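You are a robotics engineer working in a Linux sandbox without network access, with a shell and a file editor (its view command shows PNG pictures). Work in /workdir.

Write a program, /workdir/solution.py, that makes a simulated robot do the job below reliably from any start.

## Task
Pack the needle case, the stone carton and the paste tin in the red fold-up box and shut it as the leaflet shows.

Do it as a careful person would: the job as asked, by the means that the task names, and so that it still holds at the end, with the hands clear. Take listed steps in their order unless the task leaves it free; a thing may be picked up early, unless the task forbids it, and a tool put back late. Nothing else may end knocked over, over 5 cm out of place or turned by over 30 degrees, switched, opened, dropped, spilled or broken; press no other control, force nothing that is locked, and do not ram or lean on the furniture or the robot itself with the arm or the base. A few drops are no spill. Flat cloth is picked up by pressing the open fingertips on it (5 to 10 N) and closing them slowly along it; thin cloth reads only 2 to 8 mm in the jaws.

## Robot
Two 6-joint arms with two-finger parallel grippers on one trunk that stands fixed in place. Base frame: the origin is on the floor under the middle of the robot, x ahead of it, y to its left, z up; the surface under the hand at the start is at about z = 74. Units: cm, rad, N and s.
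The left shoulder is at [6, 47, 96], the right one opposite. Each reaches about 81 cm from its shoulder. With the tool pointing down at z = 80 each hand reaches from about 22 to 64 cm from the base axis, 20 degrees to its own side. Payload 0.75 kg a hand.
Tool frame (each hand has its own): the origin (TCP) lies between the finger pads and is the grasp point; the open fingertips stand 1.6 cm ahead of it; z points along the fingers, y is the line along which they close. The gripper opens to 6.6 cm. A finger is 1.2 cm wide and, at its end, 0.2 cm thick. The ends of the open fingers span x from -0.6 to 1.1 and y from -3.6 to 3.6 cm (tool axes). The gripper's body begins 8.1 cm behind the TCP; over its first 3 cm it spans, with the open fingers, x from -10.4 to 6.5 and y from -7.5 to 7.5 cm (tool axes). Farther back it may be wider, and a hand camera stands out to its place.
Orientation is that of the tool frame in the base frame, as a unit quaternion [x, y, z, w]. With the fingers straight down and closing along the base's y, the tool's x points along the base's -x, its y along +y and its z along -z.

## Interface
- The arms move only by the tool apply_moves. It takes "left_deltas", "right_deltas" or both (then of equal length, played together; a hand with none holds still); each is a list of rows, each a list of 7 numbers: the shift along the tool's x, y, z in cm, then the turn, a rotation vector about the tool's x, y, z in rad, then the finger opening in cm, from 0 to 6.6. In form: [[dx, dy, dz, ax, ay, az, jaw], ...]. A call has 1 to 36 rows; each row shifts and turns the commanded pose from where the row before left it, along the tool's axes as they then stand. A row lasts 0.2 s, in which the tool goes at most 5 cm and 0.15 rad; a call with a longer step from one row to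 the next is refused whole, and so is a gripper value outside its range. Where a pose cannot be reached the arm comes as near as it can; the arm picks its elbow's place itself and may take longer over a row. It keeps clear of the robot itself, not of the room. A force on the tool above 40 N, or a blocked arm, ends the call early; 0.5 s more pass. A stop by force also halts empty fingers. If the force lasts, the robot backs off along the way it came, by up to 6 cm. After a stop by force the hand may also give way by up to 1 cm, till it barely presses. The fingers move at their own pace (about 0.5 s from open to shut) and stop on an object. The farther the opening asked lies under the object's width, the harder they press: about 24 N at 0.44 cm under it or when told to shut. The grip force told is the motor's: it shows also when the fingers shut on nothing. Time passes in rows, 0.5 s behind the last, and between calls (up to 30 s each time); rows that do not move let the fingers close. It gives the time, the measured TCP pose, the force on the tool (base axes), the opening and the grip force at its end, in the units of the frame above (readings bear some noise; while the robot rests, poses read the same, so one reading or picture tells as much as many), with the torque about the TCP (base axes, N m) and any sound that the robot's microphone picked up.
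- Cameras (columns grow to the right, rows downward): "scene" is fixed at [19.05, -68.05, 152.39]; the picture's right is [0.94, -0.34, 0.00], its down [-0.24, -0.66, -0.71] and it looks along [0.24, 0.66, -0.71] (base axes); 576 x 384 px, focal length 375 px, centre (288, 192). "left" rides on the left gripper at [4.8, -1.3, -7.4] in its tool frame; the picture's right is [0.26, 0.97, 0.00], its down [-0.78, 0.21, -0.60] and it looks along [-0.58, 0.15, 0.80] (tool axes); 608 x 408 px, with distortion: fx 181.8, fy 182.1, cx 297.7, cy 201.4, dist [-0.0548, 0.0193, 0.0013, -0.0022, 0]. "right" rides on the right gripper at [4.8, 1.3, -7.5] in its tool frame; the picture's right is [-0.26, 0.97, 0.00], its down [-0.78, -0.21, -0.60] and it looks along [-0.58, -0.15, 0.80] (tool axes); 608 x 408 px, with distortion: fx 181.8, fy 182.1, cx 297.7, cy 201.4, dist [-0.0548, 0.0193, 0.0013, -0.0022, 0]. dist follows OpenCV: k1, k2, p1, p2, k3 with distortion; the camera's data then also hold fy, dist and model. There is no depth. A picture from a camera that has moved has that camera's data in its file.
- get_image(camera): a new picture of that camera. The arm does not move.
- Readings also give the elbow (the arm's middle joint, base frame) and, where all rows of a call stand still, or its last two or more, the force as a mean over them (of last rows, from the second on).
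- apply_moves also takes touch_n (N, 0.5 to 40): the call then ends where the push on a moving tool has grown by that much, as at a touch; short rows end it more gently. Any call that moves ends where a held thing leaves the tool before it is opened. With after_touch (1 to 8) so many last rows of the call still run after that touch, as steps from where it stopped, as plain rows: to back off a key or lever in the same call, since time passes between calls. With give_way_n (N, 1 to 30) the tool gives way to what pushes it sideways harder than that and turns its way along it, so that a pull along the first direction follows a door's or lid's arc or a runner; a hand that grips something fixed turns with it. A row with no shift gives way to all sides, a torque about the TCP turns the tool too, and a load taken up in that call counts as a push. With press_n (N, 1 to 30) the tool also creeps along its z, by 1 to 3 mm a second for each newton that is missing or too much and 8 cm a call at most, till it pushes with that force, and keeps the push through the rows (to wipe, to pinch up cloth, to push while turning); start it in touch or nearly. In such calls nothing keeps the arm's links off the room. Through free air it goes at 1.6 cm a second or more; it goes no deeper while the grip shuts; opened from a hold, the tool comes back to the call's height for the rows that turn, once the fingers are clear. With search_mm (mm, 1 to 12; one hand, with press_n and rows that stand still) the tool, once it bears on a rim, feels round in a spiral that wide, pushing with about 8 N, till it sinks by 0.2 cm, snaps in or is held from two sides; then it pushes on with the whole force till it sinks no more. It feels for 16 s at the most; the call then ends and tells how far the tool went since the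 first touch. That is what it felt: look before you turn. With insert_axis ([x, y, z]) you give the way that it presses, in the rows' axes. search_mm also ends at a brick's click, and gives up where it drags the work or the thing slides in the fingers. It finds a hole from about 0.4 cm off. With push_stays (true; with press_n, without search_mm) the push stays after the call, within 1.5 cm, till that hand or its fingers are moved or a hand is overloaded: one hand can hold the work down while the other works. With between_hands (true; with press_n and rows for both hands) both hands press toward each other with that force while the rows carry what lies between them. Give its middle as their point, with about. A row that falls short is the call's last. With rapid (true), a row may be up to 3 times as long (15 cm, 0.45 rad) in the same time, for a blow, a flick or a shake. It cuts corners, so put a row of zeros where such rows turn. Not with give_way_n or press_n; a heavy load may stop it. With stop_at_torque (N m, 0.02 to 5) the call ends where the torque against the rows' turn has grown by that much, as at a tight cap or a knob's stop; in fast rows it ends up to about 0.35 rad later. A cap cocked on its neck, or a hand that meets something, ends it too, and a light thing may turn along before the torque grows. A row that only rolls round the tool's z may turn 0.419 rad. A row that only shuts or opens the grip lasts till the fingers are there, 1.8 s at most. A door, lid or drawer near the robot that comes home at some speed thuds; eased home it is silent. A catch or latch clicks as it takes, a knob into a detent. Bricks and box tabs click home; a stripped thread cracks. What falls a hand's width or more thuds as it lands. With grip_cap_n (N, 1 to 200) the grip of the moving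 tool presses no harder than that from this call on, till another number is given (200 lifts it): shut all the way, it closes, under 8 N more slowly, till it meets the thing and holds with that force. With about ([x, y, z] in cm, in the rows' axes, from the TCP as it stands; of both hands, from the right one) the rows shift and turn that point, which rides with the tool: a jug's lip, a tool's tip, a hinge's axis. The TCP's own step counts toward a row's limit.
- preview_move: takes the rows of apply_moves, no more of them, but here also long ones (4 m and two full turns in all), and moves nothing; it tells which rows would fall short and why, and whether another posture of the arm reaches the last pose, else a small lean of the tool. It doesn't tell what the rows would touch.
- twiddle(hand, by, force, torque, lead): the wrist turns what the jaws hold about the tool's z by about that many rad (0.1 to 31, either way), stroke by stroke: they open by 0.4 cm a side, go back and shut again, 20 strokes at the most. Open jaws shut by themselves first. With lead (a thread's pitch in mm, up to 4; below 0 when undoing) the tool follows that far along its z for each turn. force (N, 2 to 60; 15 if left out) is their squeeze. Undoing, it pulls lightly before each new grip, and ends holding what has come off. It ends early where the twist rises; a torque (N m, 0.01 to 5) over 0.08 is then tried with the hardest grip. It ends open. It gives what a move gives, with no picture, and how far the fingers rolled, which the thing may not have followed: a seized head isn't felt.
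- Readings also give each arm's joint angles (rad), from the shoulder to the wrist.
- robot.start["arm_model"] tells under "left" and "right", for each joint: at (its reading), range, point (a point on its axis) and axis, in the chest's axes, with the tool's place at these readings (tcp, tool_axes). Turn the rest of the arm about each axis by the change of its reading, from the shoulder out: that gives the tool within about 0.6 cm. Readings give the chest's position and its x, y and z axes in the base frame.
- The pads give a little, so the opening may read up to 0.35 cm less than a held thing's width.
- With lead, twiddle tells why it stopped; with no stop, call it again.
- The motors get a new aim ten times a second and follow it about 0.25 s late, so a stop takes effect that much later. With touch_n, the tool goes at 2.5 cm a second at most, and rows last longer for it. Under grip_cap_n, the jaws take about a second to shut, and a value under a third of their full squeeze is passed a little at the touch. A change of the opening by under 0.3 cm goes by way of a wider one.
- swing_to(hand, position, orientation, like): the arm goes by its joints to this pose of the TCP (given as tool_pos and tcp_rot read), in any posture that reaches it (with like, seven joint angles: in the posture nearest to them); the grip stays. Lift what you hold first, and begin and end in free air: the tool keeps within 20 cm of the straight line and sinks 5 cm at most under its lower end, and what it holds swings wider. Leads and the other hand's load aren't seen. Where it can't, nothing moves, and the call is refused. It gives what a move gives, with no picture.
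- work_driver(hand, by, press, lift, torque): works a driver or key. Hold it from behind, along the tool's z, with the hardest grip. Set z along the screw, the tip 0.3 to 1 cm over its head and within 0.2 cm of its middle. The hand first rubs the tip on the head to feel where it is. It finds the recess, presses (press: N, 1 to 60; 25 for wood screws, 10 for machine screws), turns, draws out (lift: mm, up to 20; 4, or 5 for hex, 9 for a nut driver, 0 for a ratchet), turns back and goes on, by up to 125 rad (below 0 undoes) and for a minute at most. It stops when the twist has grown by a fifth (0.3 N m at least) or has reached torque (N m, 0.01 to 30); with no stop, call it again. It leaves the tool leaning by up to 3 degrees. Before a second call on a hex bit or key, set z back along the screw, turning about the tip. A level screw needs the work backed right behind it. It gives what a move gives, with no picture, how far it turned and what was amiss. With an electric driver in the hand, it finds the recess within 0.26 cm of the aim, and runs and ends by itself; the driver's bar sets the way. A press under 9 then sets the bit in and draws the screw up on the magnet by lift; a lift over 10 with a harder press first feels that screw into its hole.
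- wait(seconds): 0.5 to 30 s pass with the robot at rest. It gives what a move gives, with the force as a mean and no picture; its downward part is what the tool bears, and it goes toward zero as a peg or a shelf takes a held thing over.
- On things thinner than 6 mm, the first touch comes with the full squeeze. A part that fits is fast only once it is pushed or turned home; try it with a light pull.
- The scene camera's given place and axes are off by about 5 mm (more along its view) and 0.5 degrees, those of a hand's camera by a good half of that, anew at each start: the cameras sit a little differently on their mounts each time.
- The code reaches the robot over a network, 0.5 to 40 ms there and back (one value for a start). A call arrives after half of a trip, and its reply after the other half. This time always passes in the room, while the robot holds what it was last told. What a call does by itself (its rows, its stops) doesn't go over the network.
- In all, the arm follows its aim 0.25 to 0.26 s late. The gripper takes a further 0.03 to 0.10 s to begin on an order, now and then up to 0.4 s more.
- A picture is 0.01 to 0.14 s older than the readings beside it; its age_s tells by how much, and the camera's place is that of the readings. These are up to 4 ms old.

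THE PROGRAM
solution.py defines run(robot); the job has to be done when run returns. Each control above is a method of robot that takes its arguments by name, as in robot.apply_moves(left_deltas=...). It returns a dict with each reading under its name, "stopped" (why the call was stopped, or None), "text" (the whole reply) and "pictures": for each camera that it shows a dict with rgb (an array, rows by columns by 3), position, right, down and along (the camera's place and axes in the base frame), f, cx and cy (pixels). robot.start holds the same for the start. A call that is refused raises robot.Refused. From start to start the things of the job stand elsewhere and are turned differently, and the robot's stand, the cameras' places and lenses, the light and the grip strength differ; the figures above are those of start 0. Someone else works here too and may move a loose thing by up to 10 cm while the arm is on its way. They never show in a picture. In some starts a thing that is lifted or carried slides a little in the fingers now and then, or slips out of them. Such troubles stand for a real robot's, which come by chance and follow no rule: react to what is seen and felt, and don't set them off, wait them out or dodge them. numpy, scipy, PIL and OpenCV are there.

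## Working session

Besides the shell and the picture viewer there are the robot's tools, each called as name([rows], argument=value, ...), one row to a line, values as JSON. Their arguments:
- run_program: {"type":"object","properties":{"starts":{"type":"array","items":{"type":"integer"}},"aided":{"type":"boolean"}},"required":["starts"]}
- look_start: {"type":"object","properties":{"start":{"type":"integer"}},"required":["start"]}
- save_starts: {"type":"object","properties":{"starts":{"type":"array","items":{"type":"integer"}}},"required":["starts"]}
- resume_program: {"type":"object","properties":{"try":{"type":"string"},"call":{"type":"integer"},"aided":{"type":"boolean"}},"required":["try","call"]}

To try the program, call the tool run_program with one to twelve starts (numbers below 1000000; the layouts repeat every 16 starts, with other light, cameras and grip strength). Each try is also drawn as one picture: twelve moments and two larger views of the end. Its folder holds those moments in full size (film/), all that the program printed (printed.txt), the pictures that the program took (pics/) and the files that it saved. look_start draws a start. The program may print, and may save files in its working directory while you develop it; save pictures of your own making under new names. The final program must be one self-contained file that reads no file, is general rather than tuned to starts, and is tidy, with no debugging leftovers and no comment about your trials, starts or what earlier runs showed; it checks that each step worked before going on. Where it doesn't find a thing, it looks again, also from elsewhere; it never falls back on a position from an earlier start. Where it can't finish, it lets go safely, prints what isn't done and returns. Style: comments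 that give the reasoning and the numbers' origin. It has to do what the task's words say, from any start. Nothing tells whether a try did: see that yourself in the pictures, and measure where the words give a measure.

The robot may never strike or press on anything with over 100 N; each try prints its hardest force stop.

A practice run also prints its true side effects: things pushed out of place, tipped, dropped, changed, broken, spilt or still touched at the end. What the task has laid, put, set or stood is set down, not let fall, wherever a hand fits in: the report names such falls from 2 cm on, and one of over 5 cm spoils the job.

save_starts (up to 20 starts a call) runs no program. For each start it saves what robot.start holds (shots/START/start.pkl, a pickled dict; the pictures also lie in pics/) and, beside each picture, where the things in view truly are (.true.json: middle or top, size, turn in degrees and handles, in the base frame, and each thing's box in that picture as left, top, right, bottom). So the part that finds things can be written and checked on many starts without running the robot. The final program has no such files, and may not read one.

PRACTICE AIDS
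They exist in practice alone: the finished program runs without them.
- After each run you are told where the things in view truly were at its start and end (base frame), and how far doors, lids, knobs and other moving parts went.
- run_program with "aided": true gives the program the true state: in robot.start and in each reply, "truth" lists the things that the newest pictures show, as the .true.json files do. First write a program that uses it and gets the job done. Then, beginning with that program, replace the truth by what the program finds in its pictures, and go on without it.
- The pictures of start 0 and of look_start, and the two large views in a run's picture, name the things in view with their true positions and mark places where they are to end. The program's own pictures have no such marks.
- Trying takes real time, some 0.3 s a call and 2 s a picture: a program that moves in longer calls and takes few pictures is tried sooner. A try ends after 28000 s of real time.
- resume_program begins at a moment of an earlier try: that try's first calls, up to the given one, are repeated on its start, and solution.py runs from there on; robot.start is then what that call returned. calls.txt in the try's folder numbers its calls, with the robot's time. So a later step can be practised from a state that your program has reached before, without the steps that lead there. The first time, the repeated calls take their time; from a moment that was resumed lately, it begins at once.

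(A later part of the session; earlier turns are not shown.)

```bash
cd /workdir; ls; wc -l lib/*.py; cat lib/kin.py lib/arm.py
```

```text
an1.py
an2.py
an3.py
an4.py
an5.py
an6.py
cal15.pkl
lib
mont.py
pics
rect.py
runs
shots
slack.py
solution.py
start0
tops.py
v
  158 lib/arm.py
  207 lib/calib.py
   20 lib/dbg.py
   55 lib/dev.py
   98 lib/fold.py
  108 lib/fold_old.py
  120 lib/kin.py
  239 lib/vis.py
 1005 total
import numpy as np
import cv2
from scipy.spatial.transform import Rotation

TABLE_Z = 74.0
UP = np.array([0.0, 0.0, 1.0])


def vec(*numbers):
    return np.array(numbers, float)


def unit(v):
    v = np.asarray(v, float)
    return v / np.linalg.norm(v)


def turn(rotation_vector):
    return cv2.Rodrigues(np.asarray(rotation_vector, float))[0]


def turn_vector(matrix):
    return Rotation.from_matrix(matrix).as_rotvec()


def about(axis, degrees):
    return turn(unit(axis) * np.radians(degrees))


def pose(rotation=np.eye(3), position=(0, 0, 0)):
    T = np.eye(4)
    T[:3, :3], T[:3, 3] = rotation, position
    return T


def inverse(T):
    return pose(T[:3, :3].T, -T[:3, :3].T @ T[:3, 3])


def carry(T, points):
    return np.asarray(points, float) @ T[:3, :3].T + T[:3, 3]


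def hinged(point, axis, degrees):
    R = about(axis, degrees)
    return pose(R, point - R @ point)


def blend(A, B, share):
    R = A[:3, :3] @ turn(share * turn_vector(A[:3, :3].T @ B[:3, :3]))
    return pose(R, A[:3, 3] + share * (B[:3, 3] - A[:3, 3]))


def gap(A, B):
    """Distance (cm) and angle (rad) between two poses."""
    cosine = (np.trace(A[:3, :3].T @ B[:3, :3]) - 1) / 2
    return np.linalg.norm(A[:3, 3] - B[:3, 3]), np.arccos(np.clip(cosine, -1, 1))


def _rz(a):
    c, s = np.cos(a), np.sin(a)
    return np.array([[c, -s, 0], [s, c, 0], [0, 0, 1.0]])


def _ry(a):
    c, s = np.cos(a), np.sin(a)
    return np.array([[c, 0, s], [0, 1.0, 0], [-s, 0, c]])


class Kinematics:
    UPPER, CRANK, FORE, HAND = 30.59, 0.1959, 30.0, 19.98
    LOW = vec(-3.054, -1.815, 0.035, -3.054, -1.832, -3.054)
    HIGH = vec(3.054, 1.2217, 3.106, 3.054, 2.199, 3.054)

    def __init__(self, side):
        self.side = side            # +1 left, -1 right
        self.shoulder = vec(6.0, 47.0 * side, 96.0)

    def links(self, q):
        s = -self.side
        R1 = _rz(s * q[0])
        elbow = self.shoulder + self.UPPER * (R1 @ _ry(q[1] + self.CRANK))[:, 2]
        R3 = R1 @ _ry(q[1] + q[2])
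        wrist = elbow + self.FORE * R3[:, 2]
        R4 = R3 @ _rz(s * q[3])
        R6 = R4 @ _ry(q[4]) @ _rz(s * q[5])
        axes = np.array([s * UP, R1[:, 1], R1[:, 1], s * R3[:, 2], R4[:, 1], s * R6[:, 2]])
        points = np.array([self.shoulder, self.shoulder, elbow, wrist, wrist, wrist])
        return pose(R6, wrist + self.HAND * R6[:, 2]), axes, points

    def forward(self, q):
        return self.links(q)[0]

    def jacobian(self, q):
        T, axes, points = self.links(q)
        return np.vstack([np.cross(axes, T[:3, 3] - points).T, axes.T])

    def solve(self, T):
        s = -self.side
        w = T[:3, 3] - self.HAND * T[:3, 2] - self.shoulder
        r, d = np.hypot(w[0], w[1]), np.linalg.norm(w)
        if d >= self.UPPER + self.FORE:
            return None
        bend = np.arccos((d * d - self.UPPER ** 2 - self.FORE ** 2) / (2 * self.UPPER * self.FORE))
        lean = np.arctan2(r, w[2]) - np.arctan2(self.FORE * np.sin(bend), self.UPPER + self.FORE * np.cos(bend))
        heading = np.arctan2(w[1], w[0])
        M = (_rz(heading) @ _ry(lean + bend)).T @ T[:3, :3]
        return vec(s * heading, lean - self.CRANK, bend + self.CRANK, s * np.arctan2(M[1, 2], M[0, 2]),
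                   np.arccos(np.clip(M[2, 2], -1, 1)), s * np.arctan2(M[2, 1], -M[2, 0]))

    def margin(self, T):
        q = self.solve(T)
        return -1.0 if q is None else float(min((q - self.LOW).min(), (self.HIGH - q).min()))


def tool_axes(along, jaw):
    """Rotation with z along the fingers and y as near to `jaw` as it can be."""
    z = unit(along)
    x = unit(np.cross(jaw, z))
    return np.column_stack([x, np.cross(z, x), z])
from vis import *

OPEN = 6.6
TIP = vec(0.38, 0.0, 1.6)       # middle of the fingertips' end in the tool frame


STIFFNESS = vec(250, 250, 300, 70, 80, 20)       # N m per rad of each joint


class Stuck(Exception):
    """A step cannot be done; the text says which."""


class Arm:
    """One arm. `goal` and `actual` are true tool poses; `aim` is the pose that the motors are told."""

    def __init__(self, name, side, readings):
        self.name, self.side, self.kin = name, side, Kinematics(side)
        self.offsets = np.zeros(6)
        axes = np.array([[0.26 * side, 0.966, 0], [-0.776, 0.208 * side, -0.595], [-0.575, 0.154 * side, 0.804]]).T
        u, _, vt = np.linalg.svd(axes)
        self.mount = pose(u @ vt, (4.83, -1.29 * side, -7.44))
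        self.jaw = OPEN
        self.bias, self.push = np.zeros(6), np.zeros(3)
        self.read(readings)
        self.start_from_readings()

    def read(self, readings):
        self.joints = np.delete(readings[self.name + "_joint angles"], 2)
        self.width = readings[self.name + "_grip_width"]
        self.force = np.array(readings.get(self.name + "_mean force", readings[self.name + "_wrist_force"]))

    def start_from_readings(self):
        self.goal = self.actual
        self.heading, self.push = np.zeros(6), np.zeros(3)
        self.lead = self.friction(self.joints, self.heading)
        self.aim = self.kin.forward(self.joints + self.lead)

    @property
    def actual(self):
        return self.kin.forward(self.joints + self.offsets)

    @property
    def camera(self):
        return self.actual @ self.mount

    def motor_joints(self, T):
        q = self.kin.solve(T)
        return None if q is None else q - self.offsets

    def margin(self, T):
        """How far (rad) the nearest joint stays from its end at the true pose T; below 0 if out of reach."""
        q = self.motor_joints(T)
        return -1.0 if q is None else float(min((q - self.kin.LOW).min(), (self.kin.HIGH - q).min(),
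                                                q[2] - self.kin.CRANK - 0.12, q[4] - 0.03))

    def friction(self, q, heading):
        """By how much each joint's aim has to lead for the joint to move in the sense `heading`."""
        wrist = self.kin.links(q)[2][3] - self.kin.shoulder
        r = np.hypot(wrist[0], wrist[1])
        rising = vec(0.22, 0.0, 0.15, 0.3, 0.5, 0.35)
        falling = vec(-0.3, -0.4 - 0.047 * r, -0.4 - 0.012 * r, -0.25, -0.2, -0.4)
        return np.radians((rising + falling) / 2 + heading * (rising - falling) / 2)

    def rows(self, points):
        rows, before = [], self.motor_joints(self.goal)
        for T, jaw, push in points:
            q = self.motor_joints(T)
            if q is None:
                raise Stuck(f"the {self.name} hand cannot reach {np.round(T[:3, 3], 1)}")
            self.heading = np.clip(self.heading + (q - before) / np.radians(0.1), -1, 1)
            J = self.kin.jacobian(q)[:3].T / 100
            self.heading = np.clip(self.heading + (J @ (push - self.push)) / STIFFNESS / np.radians(0.1), -1, 1)
            wanted = self.friction(q, self.heading) + self.bias + J @ push / STIFFNESS
            self.lead = self.lead + np.clip(wanted - self.lead, -0.03, 0.03)
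            aim = self.kin.forward(np.clip(q + self.lead, self.kin.LOW + 0.003, self.kin.HIGH - 0.003))
            distance, angle = gap(self.aim, aim)
            aim = blend(self.aim, aim, min(1.0, 4.9 / (distance + 1e-9), 0.148 / (angle + 1e-9)))
            step = inverse(self.aim) @ aim
            rows.append([float(v) for v in (*step[:3, 3], *turn_vector(step[:3, :3]), jaw)])
            self.aim, self.goal, self.jaw, self.push, before = aim, T, jaw, push, q
        return rows


class Robot:
    def __init__(self, link):
        self.link = link
        self.left, self.right = Arm("left", 1, link.start), Arm("right", -1, link.start)
        self.arms = (self.left, self.right)
        self.heard = ""

    def note(self, reply):
        for arm in self.arms:
            arm.read(reply)
        self.heard += " ".join(line for line in reply["text"].split("\n") if "sound" in line or "heard" in line)
        return reply

    def picture(self, name):
        return Picture(self.link.get_image(camera=name)["pictures"][name])

    def swing(self, arm, T):
        q = arm.motor_joints(T)
        aim = arm.kin.forward(q)
        self.note(self.link.swing_to(hand=arm.name, position=aim[:3, 3].tolist(),
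                                     orientation=Rotation.from_matrix(aim[:3, :3]).as_quat().tolist(),
                                     like=np.insert(q, 2, 0).tolist()))
        arm.aim, arm.goal, arm.lead, arm.heading = aim, T, np.zeros(6), np.zeros(6)

    def follow(self, paths, speed=8.0, **options):
        """Play {arm: [pose or (pose, opening) or (pose, opening, push), ...]} at `speed` cm/s."""
        fine = {arm: [] for arm in paths}
        last = {arm: (arm.goal, arm.jaw, arm.push) for arm in paths}
        for points in zip(*paths.values()):
            points = [p if isinstance(p, tuple) else (p,) for p in points]
            points = {arm: p + last[arm][len(p):] for arm, p in zip(paths, points)}
            n = 1
            for arm in paths:
                distance, angle = gap(last[arm][0], points[arm][0])
                n = max(n, distance / (0.2 * speed), angle / min(0.11, 0.02 * speed),
                        np.linalg.norm(points[arm][2] - last[arm][2]) / 4.0)
            n = int(np.ceil(n - 1e-6))
            for arm in paths:
                (A, _, f), (B, jaw, g) = last[arm], points[arm]
                fine[arm] += [(blend(A, B, s), jaw, f + s * (g - f)) for s in np.arange(1, n + 1) / n]
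            last = points
        for i in range(0, len(next(iter(fine.values()))), 36):
            rows = {arm.name + "_deltas": arm.rows(fine[arm][i:i + 36]) for arm in paths}
            reply = self.note(self.link.apply_moves(**rows, **options))
            if reply["stopped"] or "out of reach" in reply["text"]:
                print("STOP", reply["stopped"], [l for l in reply["text"].split("\n") if "reach" in l])
                for arm in paths:
                    arm.start_from_readings()
                return False
        return True

    def move(self, arm, *points, speed=8.0, **options):
        return self.follow({arm: list(points)}, speed, **options)

    def grip(self, arm, jaw, **options):
        return self.move(arm, (arm.goal, jaw), **options)

    def travel(self, goals, speed=1.0):
        """Go to the poses by the straight way in joint space."""
        ends = {arm: (arm.kin.solve(arm.goal), arm.kin.solve(T)) for arm, T in goals.items()}
        n = int(max(np.abs(b - a).max() for a, b in ends.values()) / 0.05) + 2
        paths = {}
        for arm, (a, b) in ends.items():
            paths[arm] = [arm.kin.forward(a + (b - a) * s) for s in np.linspace(0, 1, n + 1)]
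        cost = np.max([[max(gap(p, q)[0] / 3.2, gap(p, q)[1] / 0.1) for p, q in zip(path, path[1:])]
                       for path in paths.values()], axis=0) / speed
        total = np.r_[0, np.cumsum(cost + 1e-6)]
        shares = np.interp(np.linspace(0, total[-1], int(total[-1]) + 2)[1:], total, np.linspace(0, 1, n + 1))
        return self.follow({arm: [arm.kin.forward(a + (b - a) * s) for s in shares] for arm, (a, b) in ends.items()}, 18.0)


def with_tip(R, point, finger=0, jaw=0.0):
    """Tool pose with the end of a finger's pad (+1, -1; 0 for the middle between them) at `point`."""
    return pose(R, np.asarray(point, float) - R @ (TIP + vec(0, finger * jaw / 2, 0)))
```

```bash
cd /workdir; cat lib/vis.py lib/calib.py
```

```text
from kin import *


class Picture:
    """One picture, freed of lens distortion; `place` is the camera's pose in the base frame."""

    def __init__(self, data):
        axes = np.column_stack([data["right"], data["down"], data["along"]])
        u, _, vt = np.linalg.svd(axes)
        self.place = pose(u @ vt, data["position"])
        self.focal = vec(data["f"], data.get("fy", data["f"]))
        self.centre = vec(data["cx"], data["cy"]) - 0.5
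        self.rgb = np.ascontiguousarray(data["rgb"])
        if "dist" in data:
            lens = np.array([[self.focal[0], 0, self.centre[0]], [0, self.focal[1], self.centre[1]], [0, 0, 1]])
            self.rgb = cv2.undistort(self.rgb, lens, np.asarray(data["dist"], float))
        self.size = vec(self.rgb.shape[1], self.rgb.shape[0])
        smooth = cv2.GaussianBlur(self.rgb.astype(np.float32), (0, 0), 0.6)
        r, g, b = cv2.split(smooth)
        white = np.percentile(g, 90)
        self.red = np.clip(((r - np.maximum(g, b)) / (r + 0.12 * white) - 0.16) / 0.18, 0, 1)
        self.light = np.clip((g / white - 0.22) / 0.15, 0, 1) * (1 - self.red)
        self.green = g / white
        self.shade = np.log(r + 0.1 * white)

    def pixels(self, points):
        """Pixels of points that are given in the camera's frame."""
        return points[..., :2] / np.maximum(points[..., 2:], 1e-3) * self.focal + self.centre

    def project(self, points, place=None):
        return self.pixels(carry(inverse(self.place if place is None else place), points))

    def rays(self, pixels):
        """Directions in the camera's frame, one unit deep."""
        pixels = np.asarray(pixels, float).reshape(-1, 2)
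        return np.column_stack([(pixels - self.centre) / self.focal, np.ones(len(pixels))])

    def on_level(self, pixels, z, place=None):
        place = self.place if place is None else place
        rays = self.rays(pixels) @ place[:3, :3].T
        return place[:3, 3] + rays * ((z - place[2, 3]) / rays[:, 2])[:, None]

    def inside(self, pixels, border=3):
        return np.all((pixels > border) & (pixels < self.size - 1 - border), axis=-1)


def sample(image, pixels):
    pixels = pixels.astype(np.float32)
    return cv2.remap(image, pixels[..., 0], pixels[..., 1], cv2.INTER_LINEAR)


# The blank in its own frame: x across, y from the front wall to the lid, z up from the table.
CARD = 0.3
SIDE_X, WALL_Y, EAR_Y, WALL = 9.14, 8.66, 8.31, 4.8
TOP_Y, INNER_Y, LID_Y, FLAP_Y, WING_X = -13.45, -14.15, 13.47, 29.75, 8.68


def _both_halves(half):
    return half + [(-x, y) for x, y in reversed(half)]


def _panels():
    panels = {
        "base": (None, (0, 0), (1, 0), _both_halves([(SIDE_X, -WALL_Y), (SIDE_X, WALL_Y)])),
        "front": ("base", (0, -WALL_Y), (-1, 0), _both_halves([(9.15, TOP_Y), (9.15, -WALL_Y)])),
        "top": ("front", (0, TOP_Y), (-1, 0), _both_halves([(9.0, INNER_Y), (9.0, TOP_Y)])),
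        "inner": ("top", (0, INNER_Y), (-1, 0), _both_halves(
            [(3.3, -18.8), (3.5, -19.1), (6.7, -19.1), (6.9, -18.8), (8.6, -18.8), (8.8, INNER_Y)])),
        "back": ("base", (0, WALL_Y), (1, 0), _both_halves([(9.1, WALL_Y), (9.1, LID_Y)])),
        "lid": ("back", (0, LID_Y), (1, 0), _both_halves([(WING_X, LID_Y), (WING_X, FLAP_Y)])),
        "flap": ("lid", (0, FLAP_Y), (1, 0), _both_halves([(8.2, FLAP_Y), (7.05, 33.6)])),
    }
    for s, sign in ((1, "+"), (-1, "-")):
        def half(points):
            return [(s * x, y) for x, y in points][::s]
        panels["side" + sign] = ("base", (s * SIDE_X, 0), (0, -s), half(
            [(SIDE_X, -EAR_Y), (13.97, -EAR_Y), (13.97, EAR_Y), (SIDE_X, EAR_Y)]))
        panels["front ear" + sign] = ("side" + sign, (0, -EAR_Y), (-1, 0), half(
            [(9.45, -14.2), (12.8, -14.2), (13.8, -12.3), (13.8, -EAR_Y), (9.45, -EAR_Y)]))
        panels["back ear" + sign] = ("side" + sign, (0, EAR_Y), (1, 0), half(
            [(9.45, EAR_Y), (13.8, EAR_Y), (13.8, 11.9), (12.7, 13.8), (9.45, 13.8)]))
        panels["wing" + sign] = ("lid", (s * WING_X, 0), (0, -s), half(
            [(WING_X, 14.0), (9.9, 14.6), (11.2, 16.0), (12.75, 18.5), (12.75, 27.5), (WING_X, 28.9)]))
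    return {name: (parent, vec(*point, CARD / 2), vec(*axis, 0), np.array(outline, float))
            for name, (parent, point, axis, outline) in panels.items()}


PANELS = _panels()
HINGES = [name for name in PANELS if name != "base"]


def panel_poses(angles):
    """Where each panel's flat coordinates lie in the box's frame."""
    poses = {"base": np.eye(4)}
    for name in HINGES:
        parent, point, axis, _ = PANELS[name]
        poses[name] = poses[parent] @ hinged(point, axis, angles.get(name, 0.0))
    return poses


def lying(x, y, yaw):
    return pose(about(UP, yaw), (x, y, TABLE_Z))


NAMES = list(PANELS)
SLOTS = [np.array([(a, -8.12), (b, -8.12), (b, -7.76), (a, -7.76)])[::-1] for a, b in ((3.3, 6.9), (-6.9, -3.3))]
GRID, CORNER = 0.02, vec(-15, -20)


def _flat_map():
    """The blank as a raster of panel numbers, for quick ray tests."""
    labels = np.full((int(55 / GRID), int(30 / GRID)), 255, np.uint8)
    shapes = [(i, PANELS[name][3]) for i, name in enumerate(NAMES)] + [(255, slot) for slot in SLOTS]
    for number, outline in shapes:
        cv2.fillPoly(labels, [np.round((outline - CORNER) / GRID).astype(np.int32)], number)
    return labels


def _rim_points(step=0.5):
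    """Points along both faces' outlines: panel number, place, direction and outward normal."""
    rows = []
    shapes = [(i, PANELS[name][3]) for i, name in enumerate(NAMES)] + [(0, slot) for slot in SLOTS]
    for number, outline in shapes:
        for a, b in zip(outline, np.roll(outline, -1, 0)):
            n = int(np.ceil(np.linalg.norm(b - a) / step))
            t = unit(b - a)
            for share in (np.arange(n) + 0.5) / n:
                rows += [[number, *(a + share * (b - a)), z, *t, 0, t[1], -t[0], 0] for z in (0, CARD)]
    rows = np.array(rows)
    return rows[:, 0].astype(int), rows[:, 1:4], rows[:, 4:7], rows[:, 7:10]


FLAT_MAP = _flat_map()
RIM_PANEL, RIM_POINT, RIM_ALONG, RIM_OUT = _rim_points()


def cast(frames, rays):
    """First panel on each ray and its depth; `frames` are the panels' poses in the camera's frame."""
    first, depth = np.full(len(rays), -1), np.full(len(rays), np.inf)
    for number, T in enumerate(frames):
        eye, d = -T[:3, 3] @ T[:3, :3], rays @ T[:3, :3]
        for z in (0.0, CARD / 2, CARD):
            t = (z - eye[2]) / np.where(np.abs(d[:, 2]) < 1e-9, 1e-9, d[:, 2])
            cell = np.clip((eye[:2] + t[:, None] * d[:, :2] - CORNER) / GRID + 0.5, 0,
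                           vec(*FLAT_MAP.shape[::-1]) - 1).astype(int)
            hit = (FLAT_MAP[cell[:, 1], cell[:, 0]] == number) & (t > 0) & (t < depth)
            first[hit], depth[hit] = number, t[hit]
    return first, depth


def frames_of(box_in_camera, angles):
    poses = panel_poses(angles)
    return np.array([box_in_camera @ poses[name] for name in NAMES])


def placed(frames, panel, points):
    return np.einsum("nij,nj->ni", frames[panel, :3, :3], points) + frames[panel, :3, 3]


def visible_rim(picture, frames):
    """Rim points that make an edge in the picture, their outward normals, and which stand against no card."""
    P = placed(frames, RIM_PANEL, RIM_POINT)
    uv = picture.pixels(P)
    keep = np.flatnonzero((P[:, 2] > 1.5) & picture.inside(uv))
    P, uv, panel = P[keep], uv[keep], RIM_PANEL[keep]
    along = picture.pixels(placed(frames, panel, RIM_POINT[keep] + 0.05 * RIM_ALONG[keep])) - uv
    length = np.linalg.norm(along, axis=1) + 1e-9
    normal = np.column_stack([along[:, 1], -along[:, 0]]) / length[:, None]
    # Outward is away from the middle of the card's thickness, a little way in from the rim.
    core = RIM_POINT[keep] * [1, 1, 0] + [0, 0, CARD / 2] - CARD / 2 * RIM_OUT[keep]
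    core = picture.pixels(placed(frames, panel, core)) - uv
    normal *= -np.sign(np.sum(core * normal, axis=1))[:, None]
    _, own = cast(frames, picture.rays(uv - 0.3 * normal))
    beyond, depth = cast(frames, picture.rays(uv + 1.2 * normal))
    seen = np.abs(own - P[:, 2]) < 0.25 + 0.03 * P[:, 2]
    alone = beyond < 0
    facing = np.abs(np.sum(frames[panel, :3, 2] * frames[beyond, :3, 2], axis=1))
    against = ~alone & (beyond != panel) & (facing < 0.9) & (depth > P[:, 2] + 0.8)
    good = seen & (alone | against)
    # Far stretches of the rim crowd into few pixels and count for less.
    return keep[good], uv[good], normal[good], alone[good], np.minimum(1, 10 * length[good] / 4)


def find_edges(picture, uv, normal, alone, reach):
    """How far along each normal the picture's edge lies, and how clear it is (0 to 1)."""
    steps = np.arange(-reach - 3, reach + 4, dtype=float)
    line = uv[:, None] + steps[None, :, None] * normal[:, None]
    red, light = sample(picture.red, line), sample(picture.light, line)
    green, shade = sample(picture.green, line), sample(picture.shade, line)
    n = len(steps)
    inner, middle, outer = slice(0, n - 4), slice(2, n - 2), slice(4, n)
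    rise = (green[:, 3:n - 1] - green[:, 1:n - 3])
    free = np.maximum(rise, 0) * red[:, inner] * np.maximum(light[:, outer], light[:, 3:n - 1]) / 0.2
    step = np.abs(shade[:, 3:n - 1] - shade[:, 1:n - 3]) * red[:, inner] * red[:, middle] * red[:, outer] / 0.12
    strength = np.where(alone[:, None], free, step)
    peaks = (strength[:, 1:-1] >= strength[:, :-2]) & (strength[:, 1:-1] >= strength[:, 2:])
    offsets = steps[3:n - 3]
    score = np.minimum(strength[:, 1:-1], 1) * peaks * (1 - 0.5 * (offsets / (reach + 1)) ** 2)
    best = np.argmax(score, axis=1)
    rows = np.arange(len(uv))
    curve = np.where(alone[:, None], rise, step)
    a, b, c = (curve[rows, best + k] for k in range(3))
    fine = np.clip(0.5 * (a - c) / np.minimum(a - 2 * b + c, -1e-6), -0.7, 0.7)
    clear = np.minimum(strength[rows, best + 1], 1) * peaks[rows, best]
    return offsets[best] + fine, np.where(clear > 0.3, clear, 0)


def fit_edges(pictures, frames_for, start, spread, reaches=(24, 16, 10, 6, 4, 3, 2), prior=None):
    """Fit the numbers x so that the box's rim, as frames_for(x) places it, lies on the pictures' edges."""
    x = np.array(start, float)
    spread = np.asarray(spread, float)
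    prior = x.copy() if prior is None else np.asarray(prior, float)
    weight_of_prior = np.diag(spread ** -2.0) if spread.ndim == 1 else np.linalg.inv(spread)
    H, matched = weight_of_prior, 0.0
    for reach in reaches:
        now = frames_for(x)
        moved = [frames_for(x + 1e-3 * e) for e in np.eye(len(x))]
        J, miss, weight = [np.zeros((0, len(x)))], [np.zeros(0)], [np.zeros(0)]
        for k, picture in enumerate(pictures):
            index, uv, normal, alone, share = visible_rim(picture, now[k])
            if len(index) == 0:
                continue
            offset, clear = find_edges(picture, uv, normal, alone, reach)
            shifts = [picture.pixels(placed(m[k], RIM_PANEL[index], RIM_POINT[index])) - uv for m in moved]
            J.append(np.einsum("pni,ni->np", np.array(shifts), normal) / 1e-3)
            miss.append(offset)
            weight.append(clear * share * np.where(alone, 1.0, 0.4))
        J, miss, weight = np.vstack(J), np.concatenate(miss), np.concatenate(weight)
        scale = max(0.7, reach / 3.5)
        change = np.zeros(len(x))
        for _ in range(5):
            rest = miss - J @ change
            # Neighbouring points err alike, so each counts as if it were 2.5 times less sure.
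            w = weight / (1 + (rest / scale) ** 2) ** 1.5 / (2.5 * scale) ** 2
            H = J.T @ (w[:, None] * J) + weight_of_prior
            change = np.linalg.solve(H, J.T @ (w * miss) + weight_of_prior @ (prior - x))
        x += change
        matched = float(np.sum(weight * np.exp(-0.5 * (miss - J @ change) ** 2)))
    return x, np.linalg.inv(H), matched
from arm import *
from scipy.optimize import least_squares


def nudged(T, x):
    """T shifted by x[:3] (cm) and turned by x[3:] (degrees) along its own axes."""
    return T @ pose(turn(np.radians(x[3:6])), x[:3])


def difference(A, B):
    D = inverse(A) @ B
    return np.r_[D[:3, 3], np.degrees(turn_vector(D[:3, :3]))]


def top_view(picture, image, z, place=None, cell=0.5):
    """`image` as seen from above on the level z; rows run along x from 0, columns along y from -70."""
    x, y = np.meshgrid(np.arange(0, 90, cell), np.arange(-70, 70, cell), indexing="ij")
    P = carry(inverse(picture.place if place is None else place), np.stack([x, y, np.full_like(x, z)], -1))
    return sample(image, np.where(P[..., 2:] > 1, np.clip(picture.pixels(P), -9, 9999), -9))


def find_flat_blank(views):
    """Best place (x, y, yaw) of the flat blank in [(picture, place), ...] and the share of it that shows red."""
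    red = sum(top_view(p, p.red, TABLE_Z + CARD, place) for p, place in views)
    light = sum(top_view(p, p.light, TABLE_Z + CARD, place) for p, place in views)
    evidence = np.pad((red - light) / np.maximum(1, red + light), 76).astype(np.float32)
    best = (-np.inf,)
    for yaw in range(0, 360, 4):
        shape = np.zeros((153, 153), np.uint8)
        for _, _, _, outline in PANELS.values():
            corners = outline @ about(UP, yaw)[:2, :2].T / 0.5 + 76
            cv2.fillPoly(shape, [np.round(corners[:, ::-1] * 8).astype(np.int32)], 1, shift=3)
        template = 2.0 * shape - cv2.dilate(shape, np.ones((9, 9), np.uint8))
        score = cv2.matchTemplate(evidence, template.astype(np.float32), cv2.TM_CCORR)
        i, j = np.unravel_index(np.argmax(score), score.shape)
        if score[i, j] > best[0]:
            seen = np.sum(np.maximum(evidence[i:i + 153, j:j + 153], 0) * shape) / shape.sum()
            best = (score[i, j], vec(0.5 * i, 0.5 * j - 70, yaw), seen)
    return best[1:]


def camera_over_blank(picture, guess, doubt):
    """The camera's pose in the flat blank's frame, its covariance and the number of matched rim points."""
    def frames_for(x):
        return [frames_of(inverse(nudged(guess, x)), {})]
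    starts = [np.zeros(6)]
    if doubt > 1:
        starts += [np.r_[0, 0, 0, a, b, c] for a in (-6, 0, 6) for b in (-6, 0, 6) for c in (-5, 5)]
    spread = [2, 2, 2, 6, 6, 6]
    fits = [fit_edges([picture], frames_for, x, spread, (24, 16, 10, 6, 3), prior=np.zeros(6)) for x in starts]
    x = max(fits, key=lambda fit: fit[2])[0]
    x, covariance, matched = fit_edges([picture], frames_for, x, spread, (4, 3, 2), prior=np.zeros(6))
    return nudged(guess, x), covariance, matched


def finger_corners(arm):
    """Per open finger: a point up its front edge, the tip's two corners and a point up its back edge."""
    return [np.array([(1.1, y * (1.22 if y * arm.side < 0 else 1.21), 0.3), (0.89, y, 1.6),
                      (-0.14, y, 1.6), (-0.84, y * 1.075, 0.3)]) for y in (-3.3, 3.3)]


def see_fingertips(arm, pictures):
    """Pixels of the four tip corners. The fingers are what stays dark in all pictures of the hand's camera."""
    bright = np.percentile([np.exp(p.shade) for p in pictures], 75, axis=0).astype(np.float32)
    shifts = np.array([(a, b) for a in range(-22, 23) for b in range(-22, 23)], float)
    steps = np.arange(-5, 5.01, 0.25)

    def along_edges(corners):
        for a, b in zip(corners, corners[1:]):
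            normal = unit(vec(b[1] - a[1], a[0] - b[0]))
            normal *= np.sign(((a + b) / 2 - corners.mean(axis=0)) @ normal)
            yield a + np.linspace(0.18, 0.85, 12)[:, None] * (b - a), normal

    found = []
    for finger in finger_corners(arm):
        corners = pictures[0].project(finger, arm.mount)
        score = sum(np.minimum(np.log(sample(bright, P + shifts[:, None] + 2.5 * n) /
                                      sample(bright, P + shifts[:, None] - 2.5 * n)), 0.8).sum(axis=1)
                    for P, n in along_edges(corners))
        corners = corners + shifts[np.argmax(score)]
        for _ in range(3):
            lines = []
            for P, n in along_edges(corners):
                profile = sample(bright, P[:, None] + steps[None, :, None] * n)
                rise = profile[:, 6:] - profile[:, :-6]
                rise = np.maximum(rise - 0.5 * rise.max(axis=1, keepdims=True), 0)
                edge = P + ((rise @ steps[3:-3]) / (rise.sum(axis=1) + 1e-9))[:, None] * n
                dx, dy, x, y = cv2.fitLine(edge.astype(np.float32), cv2.DIST_HUBER, 0, 0.01, 0.01).ravel()
                lines.append(vec(dy, -dx, dx * y - dy * x))
            for k in (0, 1):
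                crossing = np.cross(lines[k], lines[k + 1])
                corners[[3 * k, 1 + k]] += crossing[:2] / crossing[2] - corners[1 + k]
        found.append(corners[1:3])
    return np.vstack(found)


def solve_calibration(arms, sightings, tips, blank):
    """Joint offsets, camera mounts and the blank's place from {arm: [(joints, camera in blank, covariance)]}."""
    def misses(x):
        box, out = lying(*x[:3]), [(x[:3] - blank) / [1, 1, 0.7]]
        for arm, own in zip(arms, x[3:].reshape(-1, 12)):
            mount = nudged(arm.mount, own[6:])
            out.append(own / [1.5, 1.5, 1.5, 5, 3, 5, 0.25, 0.25, 0.25, 0.4, 0.4, 0.4])
            for joints, camera, covariance in sightings[arm]:
                d = difference(camera, inverse(box) @ arm.kin.forward(joints + np.radians(own[:6])) @ mount)
                out.append(np.linalg.solve(np.linalg.cholesky(covariance + np.diag([0.06] * 3 + [0.2] * 3) ** 2), d))
            if arm in tips:
                picture, pixels = tips[arm]
                out.append((picture.project(np.vstack([f[1:3] for f in finger_corners(arm)]), mount) - pixels).ravel() / 0.7)
        return np.concatenate(out)
    fit = least_squares(misses, np.r_[blank, np.zeros(12 * len(arms))], loss="soft_l1", f_scale=2.0)
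    return fit.x[:3], fit.x[3:].reshape(-1, 12), fit.fun


def viewpoints(arm, middle):
    """Reachable poses that show the blank from well apart in all three wrist joints."""
    out = unit((middle - arm.kin.shoulder) * [1, 1, 0])
    across = np.cross(UP, out)
    poses = []
    for swerve, roll, height, tilt in ((0, 0, 24, 15), (28, -55, 20, 20), (-25, 10, 17, 32), (-20, 75, 22, 10), (10, -110, 15, 30), (5, 30, 13, 10)):
        along = unit(-UP + out * np.tan(np.radians(tilt)) + across * arm.side * np.tan(np.radians(swerve)))
        R = tool_axes(along, across) @ about(UP, roll * arm.side)
        gaze = R @ vec(-0.12, 0, 1)
        T = pose(R, middle + gaze * height / gaze[2])
        for _ in range(40):
            if arm.margin(T) > 0.2 and T[0, 3] > 27:
                poses.append(T)
                break
            T = pose(R, T[:3, 3] + (vec(1, 0, 0) if T[0, 3] <= 27 else -out))
    return poses


def parked(arm):
    return pose(tool_axes(-UP, vec(0.6 * arm.side, 1, 0)), (34, 38 * arm.side, 100))


def calibrate(robot, log=None):
    for arm in robot.arms:
        robot.swing(arm, parked(arm))
    scene = robot.picture("scene")
    blank, seen = find_flat_blank([(scene, scene.place)])
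    blank = fit_edges([scene], lambda x: [frames_of(inverse(scene.place) @ lying(*x), {})], blank, [2, 2, 4], (8, 5, 3))[0]
    sightings, tips = {arm: [] for arm in robot.arms}, {}
    for arm in robot.arms:
        pictures, own, seen_at = [], np.zeros(12), blank
        for T in viewpoints(arm, carry(lying(*blank), (0, 3, 0))):
            robot.travel({arm: T})
            picture = robot.picture(arm.name)
            guess = inverse(lying(*seen_at)) @ arm.kin.forward(arm.joints + np.radians(own[:6])) @ nudged(arm.mount, own[6:])
            camera, covariance, matched = camera_over_blank(picture, guess, 2 if len(pictures) < 2 else 0)
            print(arm.name, round(matched), difference(guess, camera))
            if log is not None:
                log.append((picture, frames_of(inverse(camera), {})))
            pictures.append(picture)
            sightings[arm].append((arm.joints, camera, covariance))
            seen_at, (own,), _ = solve_calibration([arm], sightings, {}, blank)
        tips[arm] = pictures[0], see_fingertips(arm, pictures)
        robot.travel({arm: parked(arm)})
    blank, found, misses = solve_calibration(robot.arms, sightings, tips, blank)
    for arm, own in zip(robot.arms, found):
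        motor = arm.motor_joints(arm.goal)
        arm.offsets, arm.mount = np.radians(own[:6]), nudged(arm.mount, own[6:])
        arm.goal = arm.kin.forward(motor + arm.offsets)
    guess = inverse(lying(*blank)) @ scene.place
    robot.scene_place = lying(*blank) @ nudged(guess, fit_edges(
        [scene], lambda x: [frames_of(inverse(nudged(guess, x)), {})], np.zeros(6), [0.7, 0.7, 1.2, 0.6, 0.6, 0.6], (8, 5, 3, 2))[0])
    print(blank, found, np.sqrt(np.mean(misses ** 2)), np.abs(misses).max())
    return blank


class Box:
    """What is known of the box: its place (x, y, yaw) and the angle of each crease."""

    def __init__(self, place):
        self.place, self.angles = np.array(place, float), dict.fromkeys(HINGES, 0.0)

    @property
    def frame(self):
        return lying(*self.place)

    def at(self, *point):
        return carry(self.frame, point)

    def way(self, *direction):
        return self.frame[:3, :3] @ np.array(direction, float)

    def on(self, panel, *point):
        return carry(self.frame @ panel_poses(self.angles)[panel], point)


def look(robot, box, cameras, loose={}, slide=1.0, log=None):
    """Fit the box's place and the creases in `loose` ({name: spread in degrees}) to new pictures."""
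    pictures = [robot.picture(getattr(c, "name", c)) for c in cameras]
    places = [robot.scene_place if c == "scene" else c.camera for c in cameras]
    names = list(loose)

    def frames_for(x):
        panels = frames_of(lying(*x[:3]), {**box.angles, **dict(zip(names, x[3:]))})
        return [inverse(nudged(place, own)) @ panels for place, own in zip(places, x[3 + len(names):].reshape(-1, 6))]
    start = np.r_[box.place, [box.angles[n] for n in names], np.zeros(6 * len(places))]
    spread = np.r_[slide, slide, 3 * slide, list(loose.values()), ([0.05] * 3 + [0.3] * 3) * len(places)]
    x, covariance, matched = fit_edges(pictures, frames_for, start, spread)
    box.place = x[:3]
    box.angles.update(zip(names, x[3:]))
    if log is not None:
        log += zip(pictures, frames_for(x))
    return matched
```

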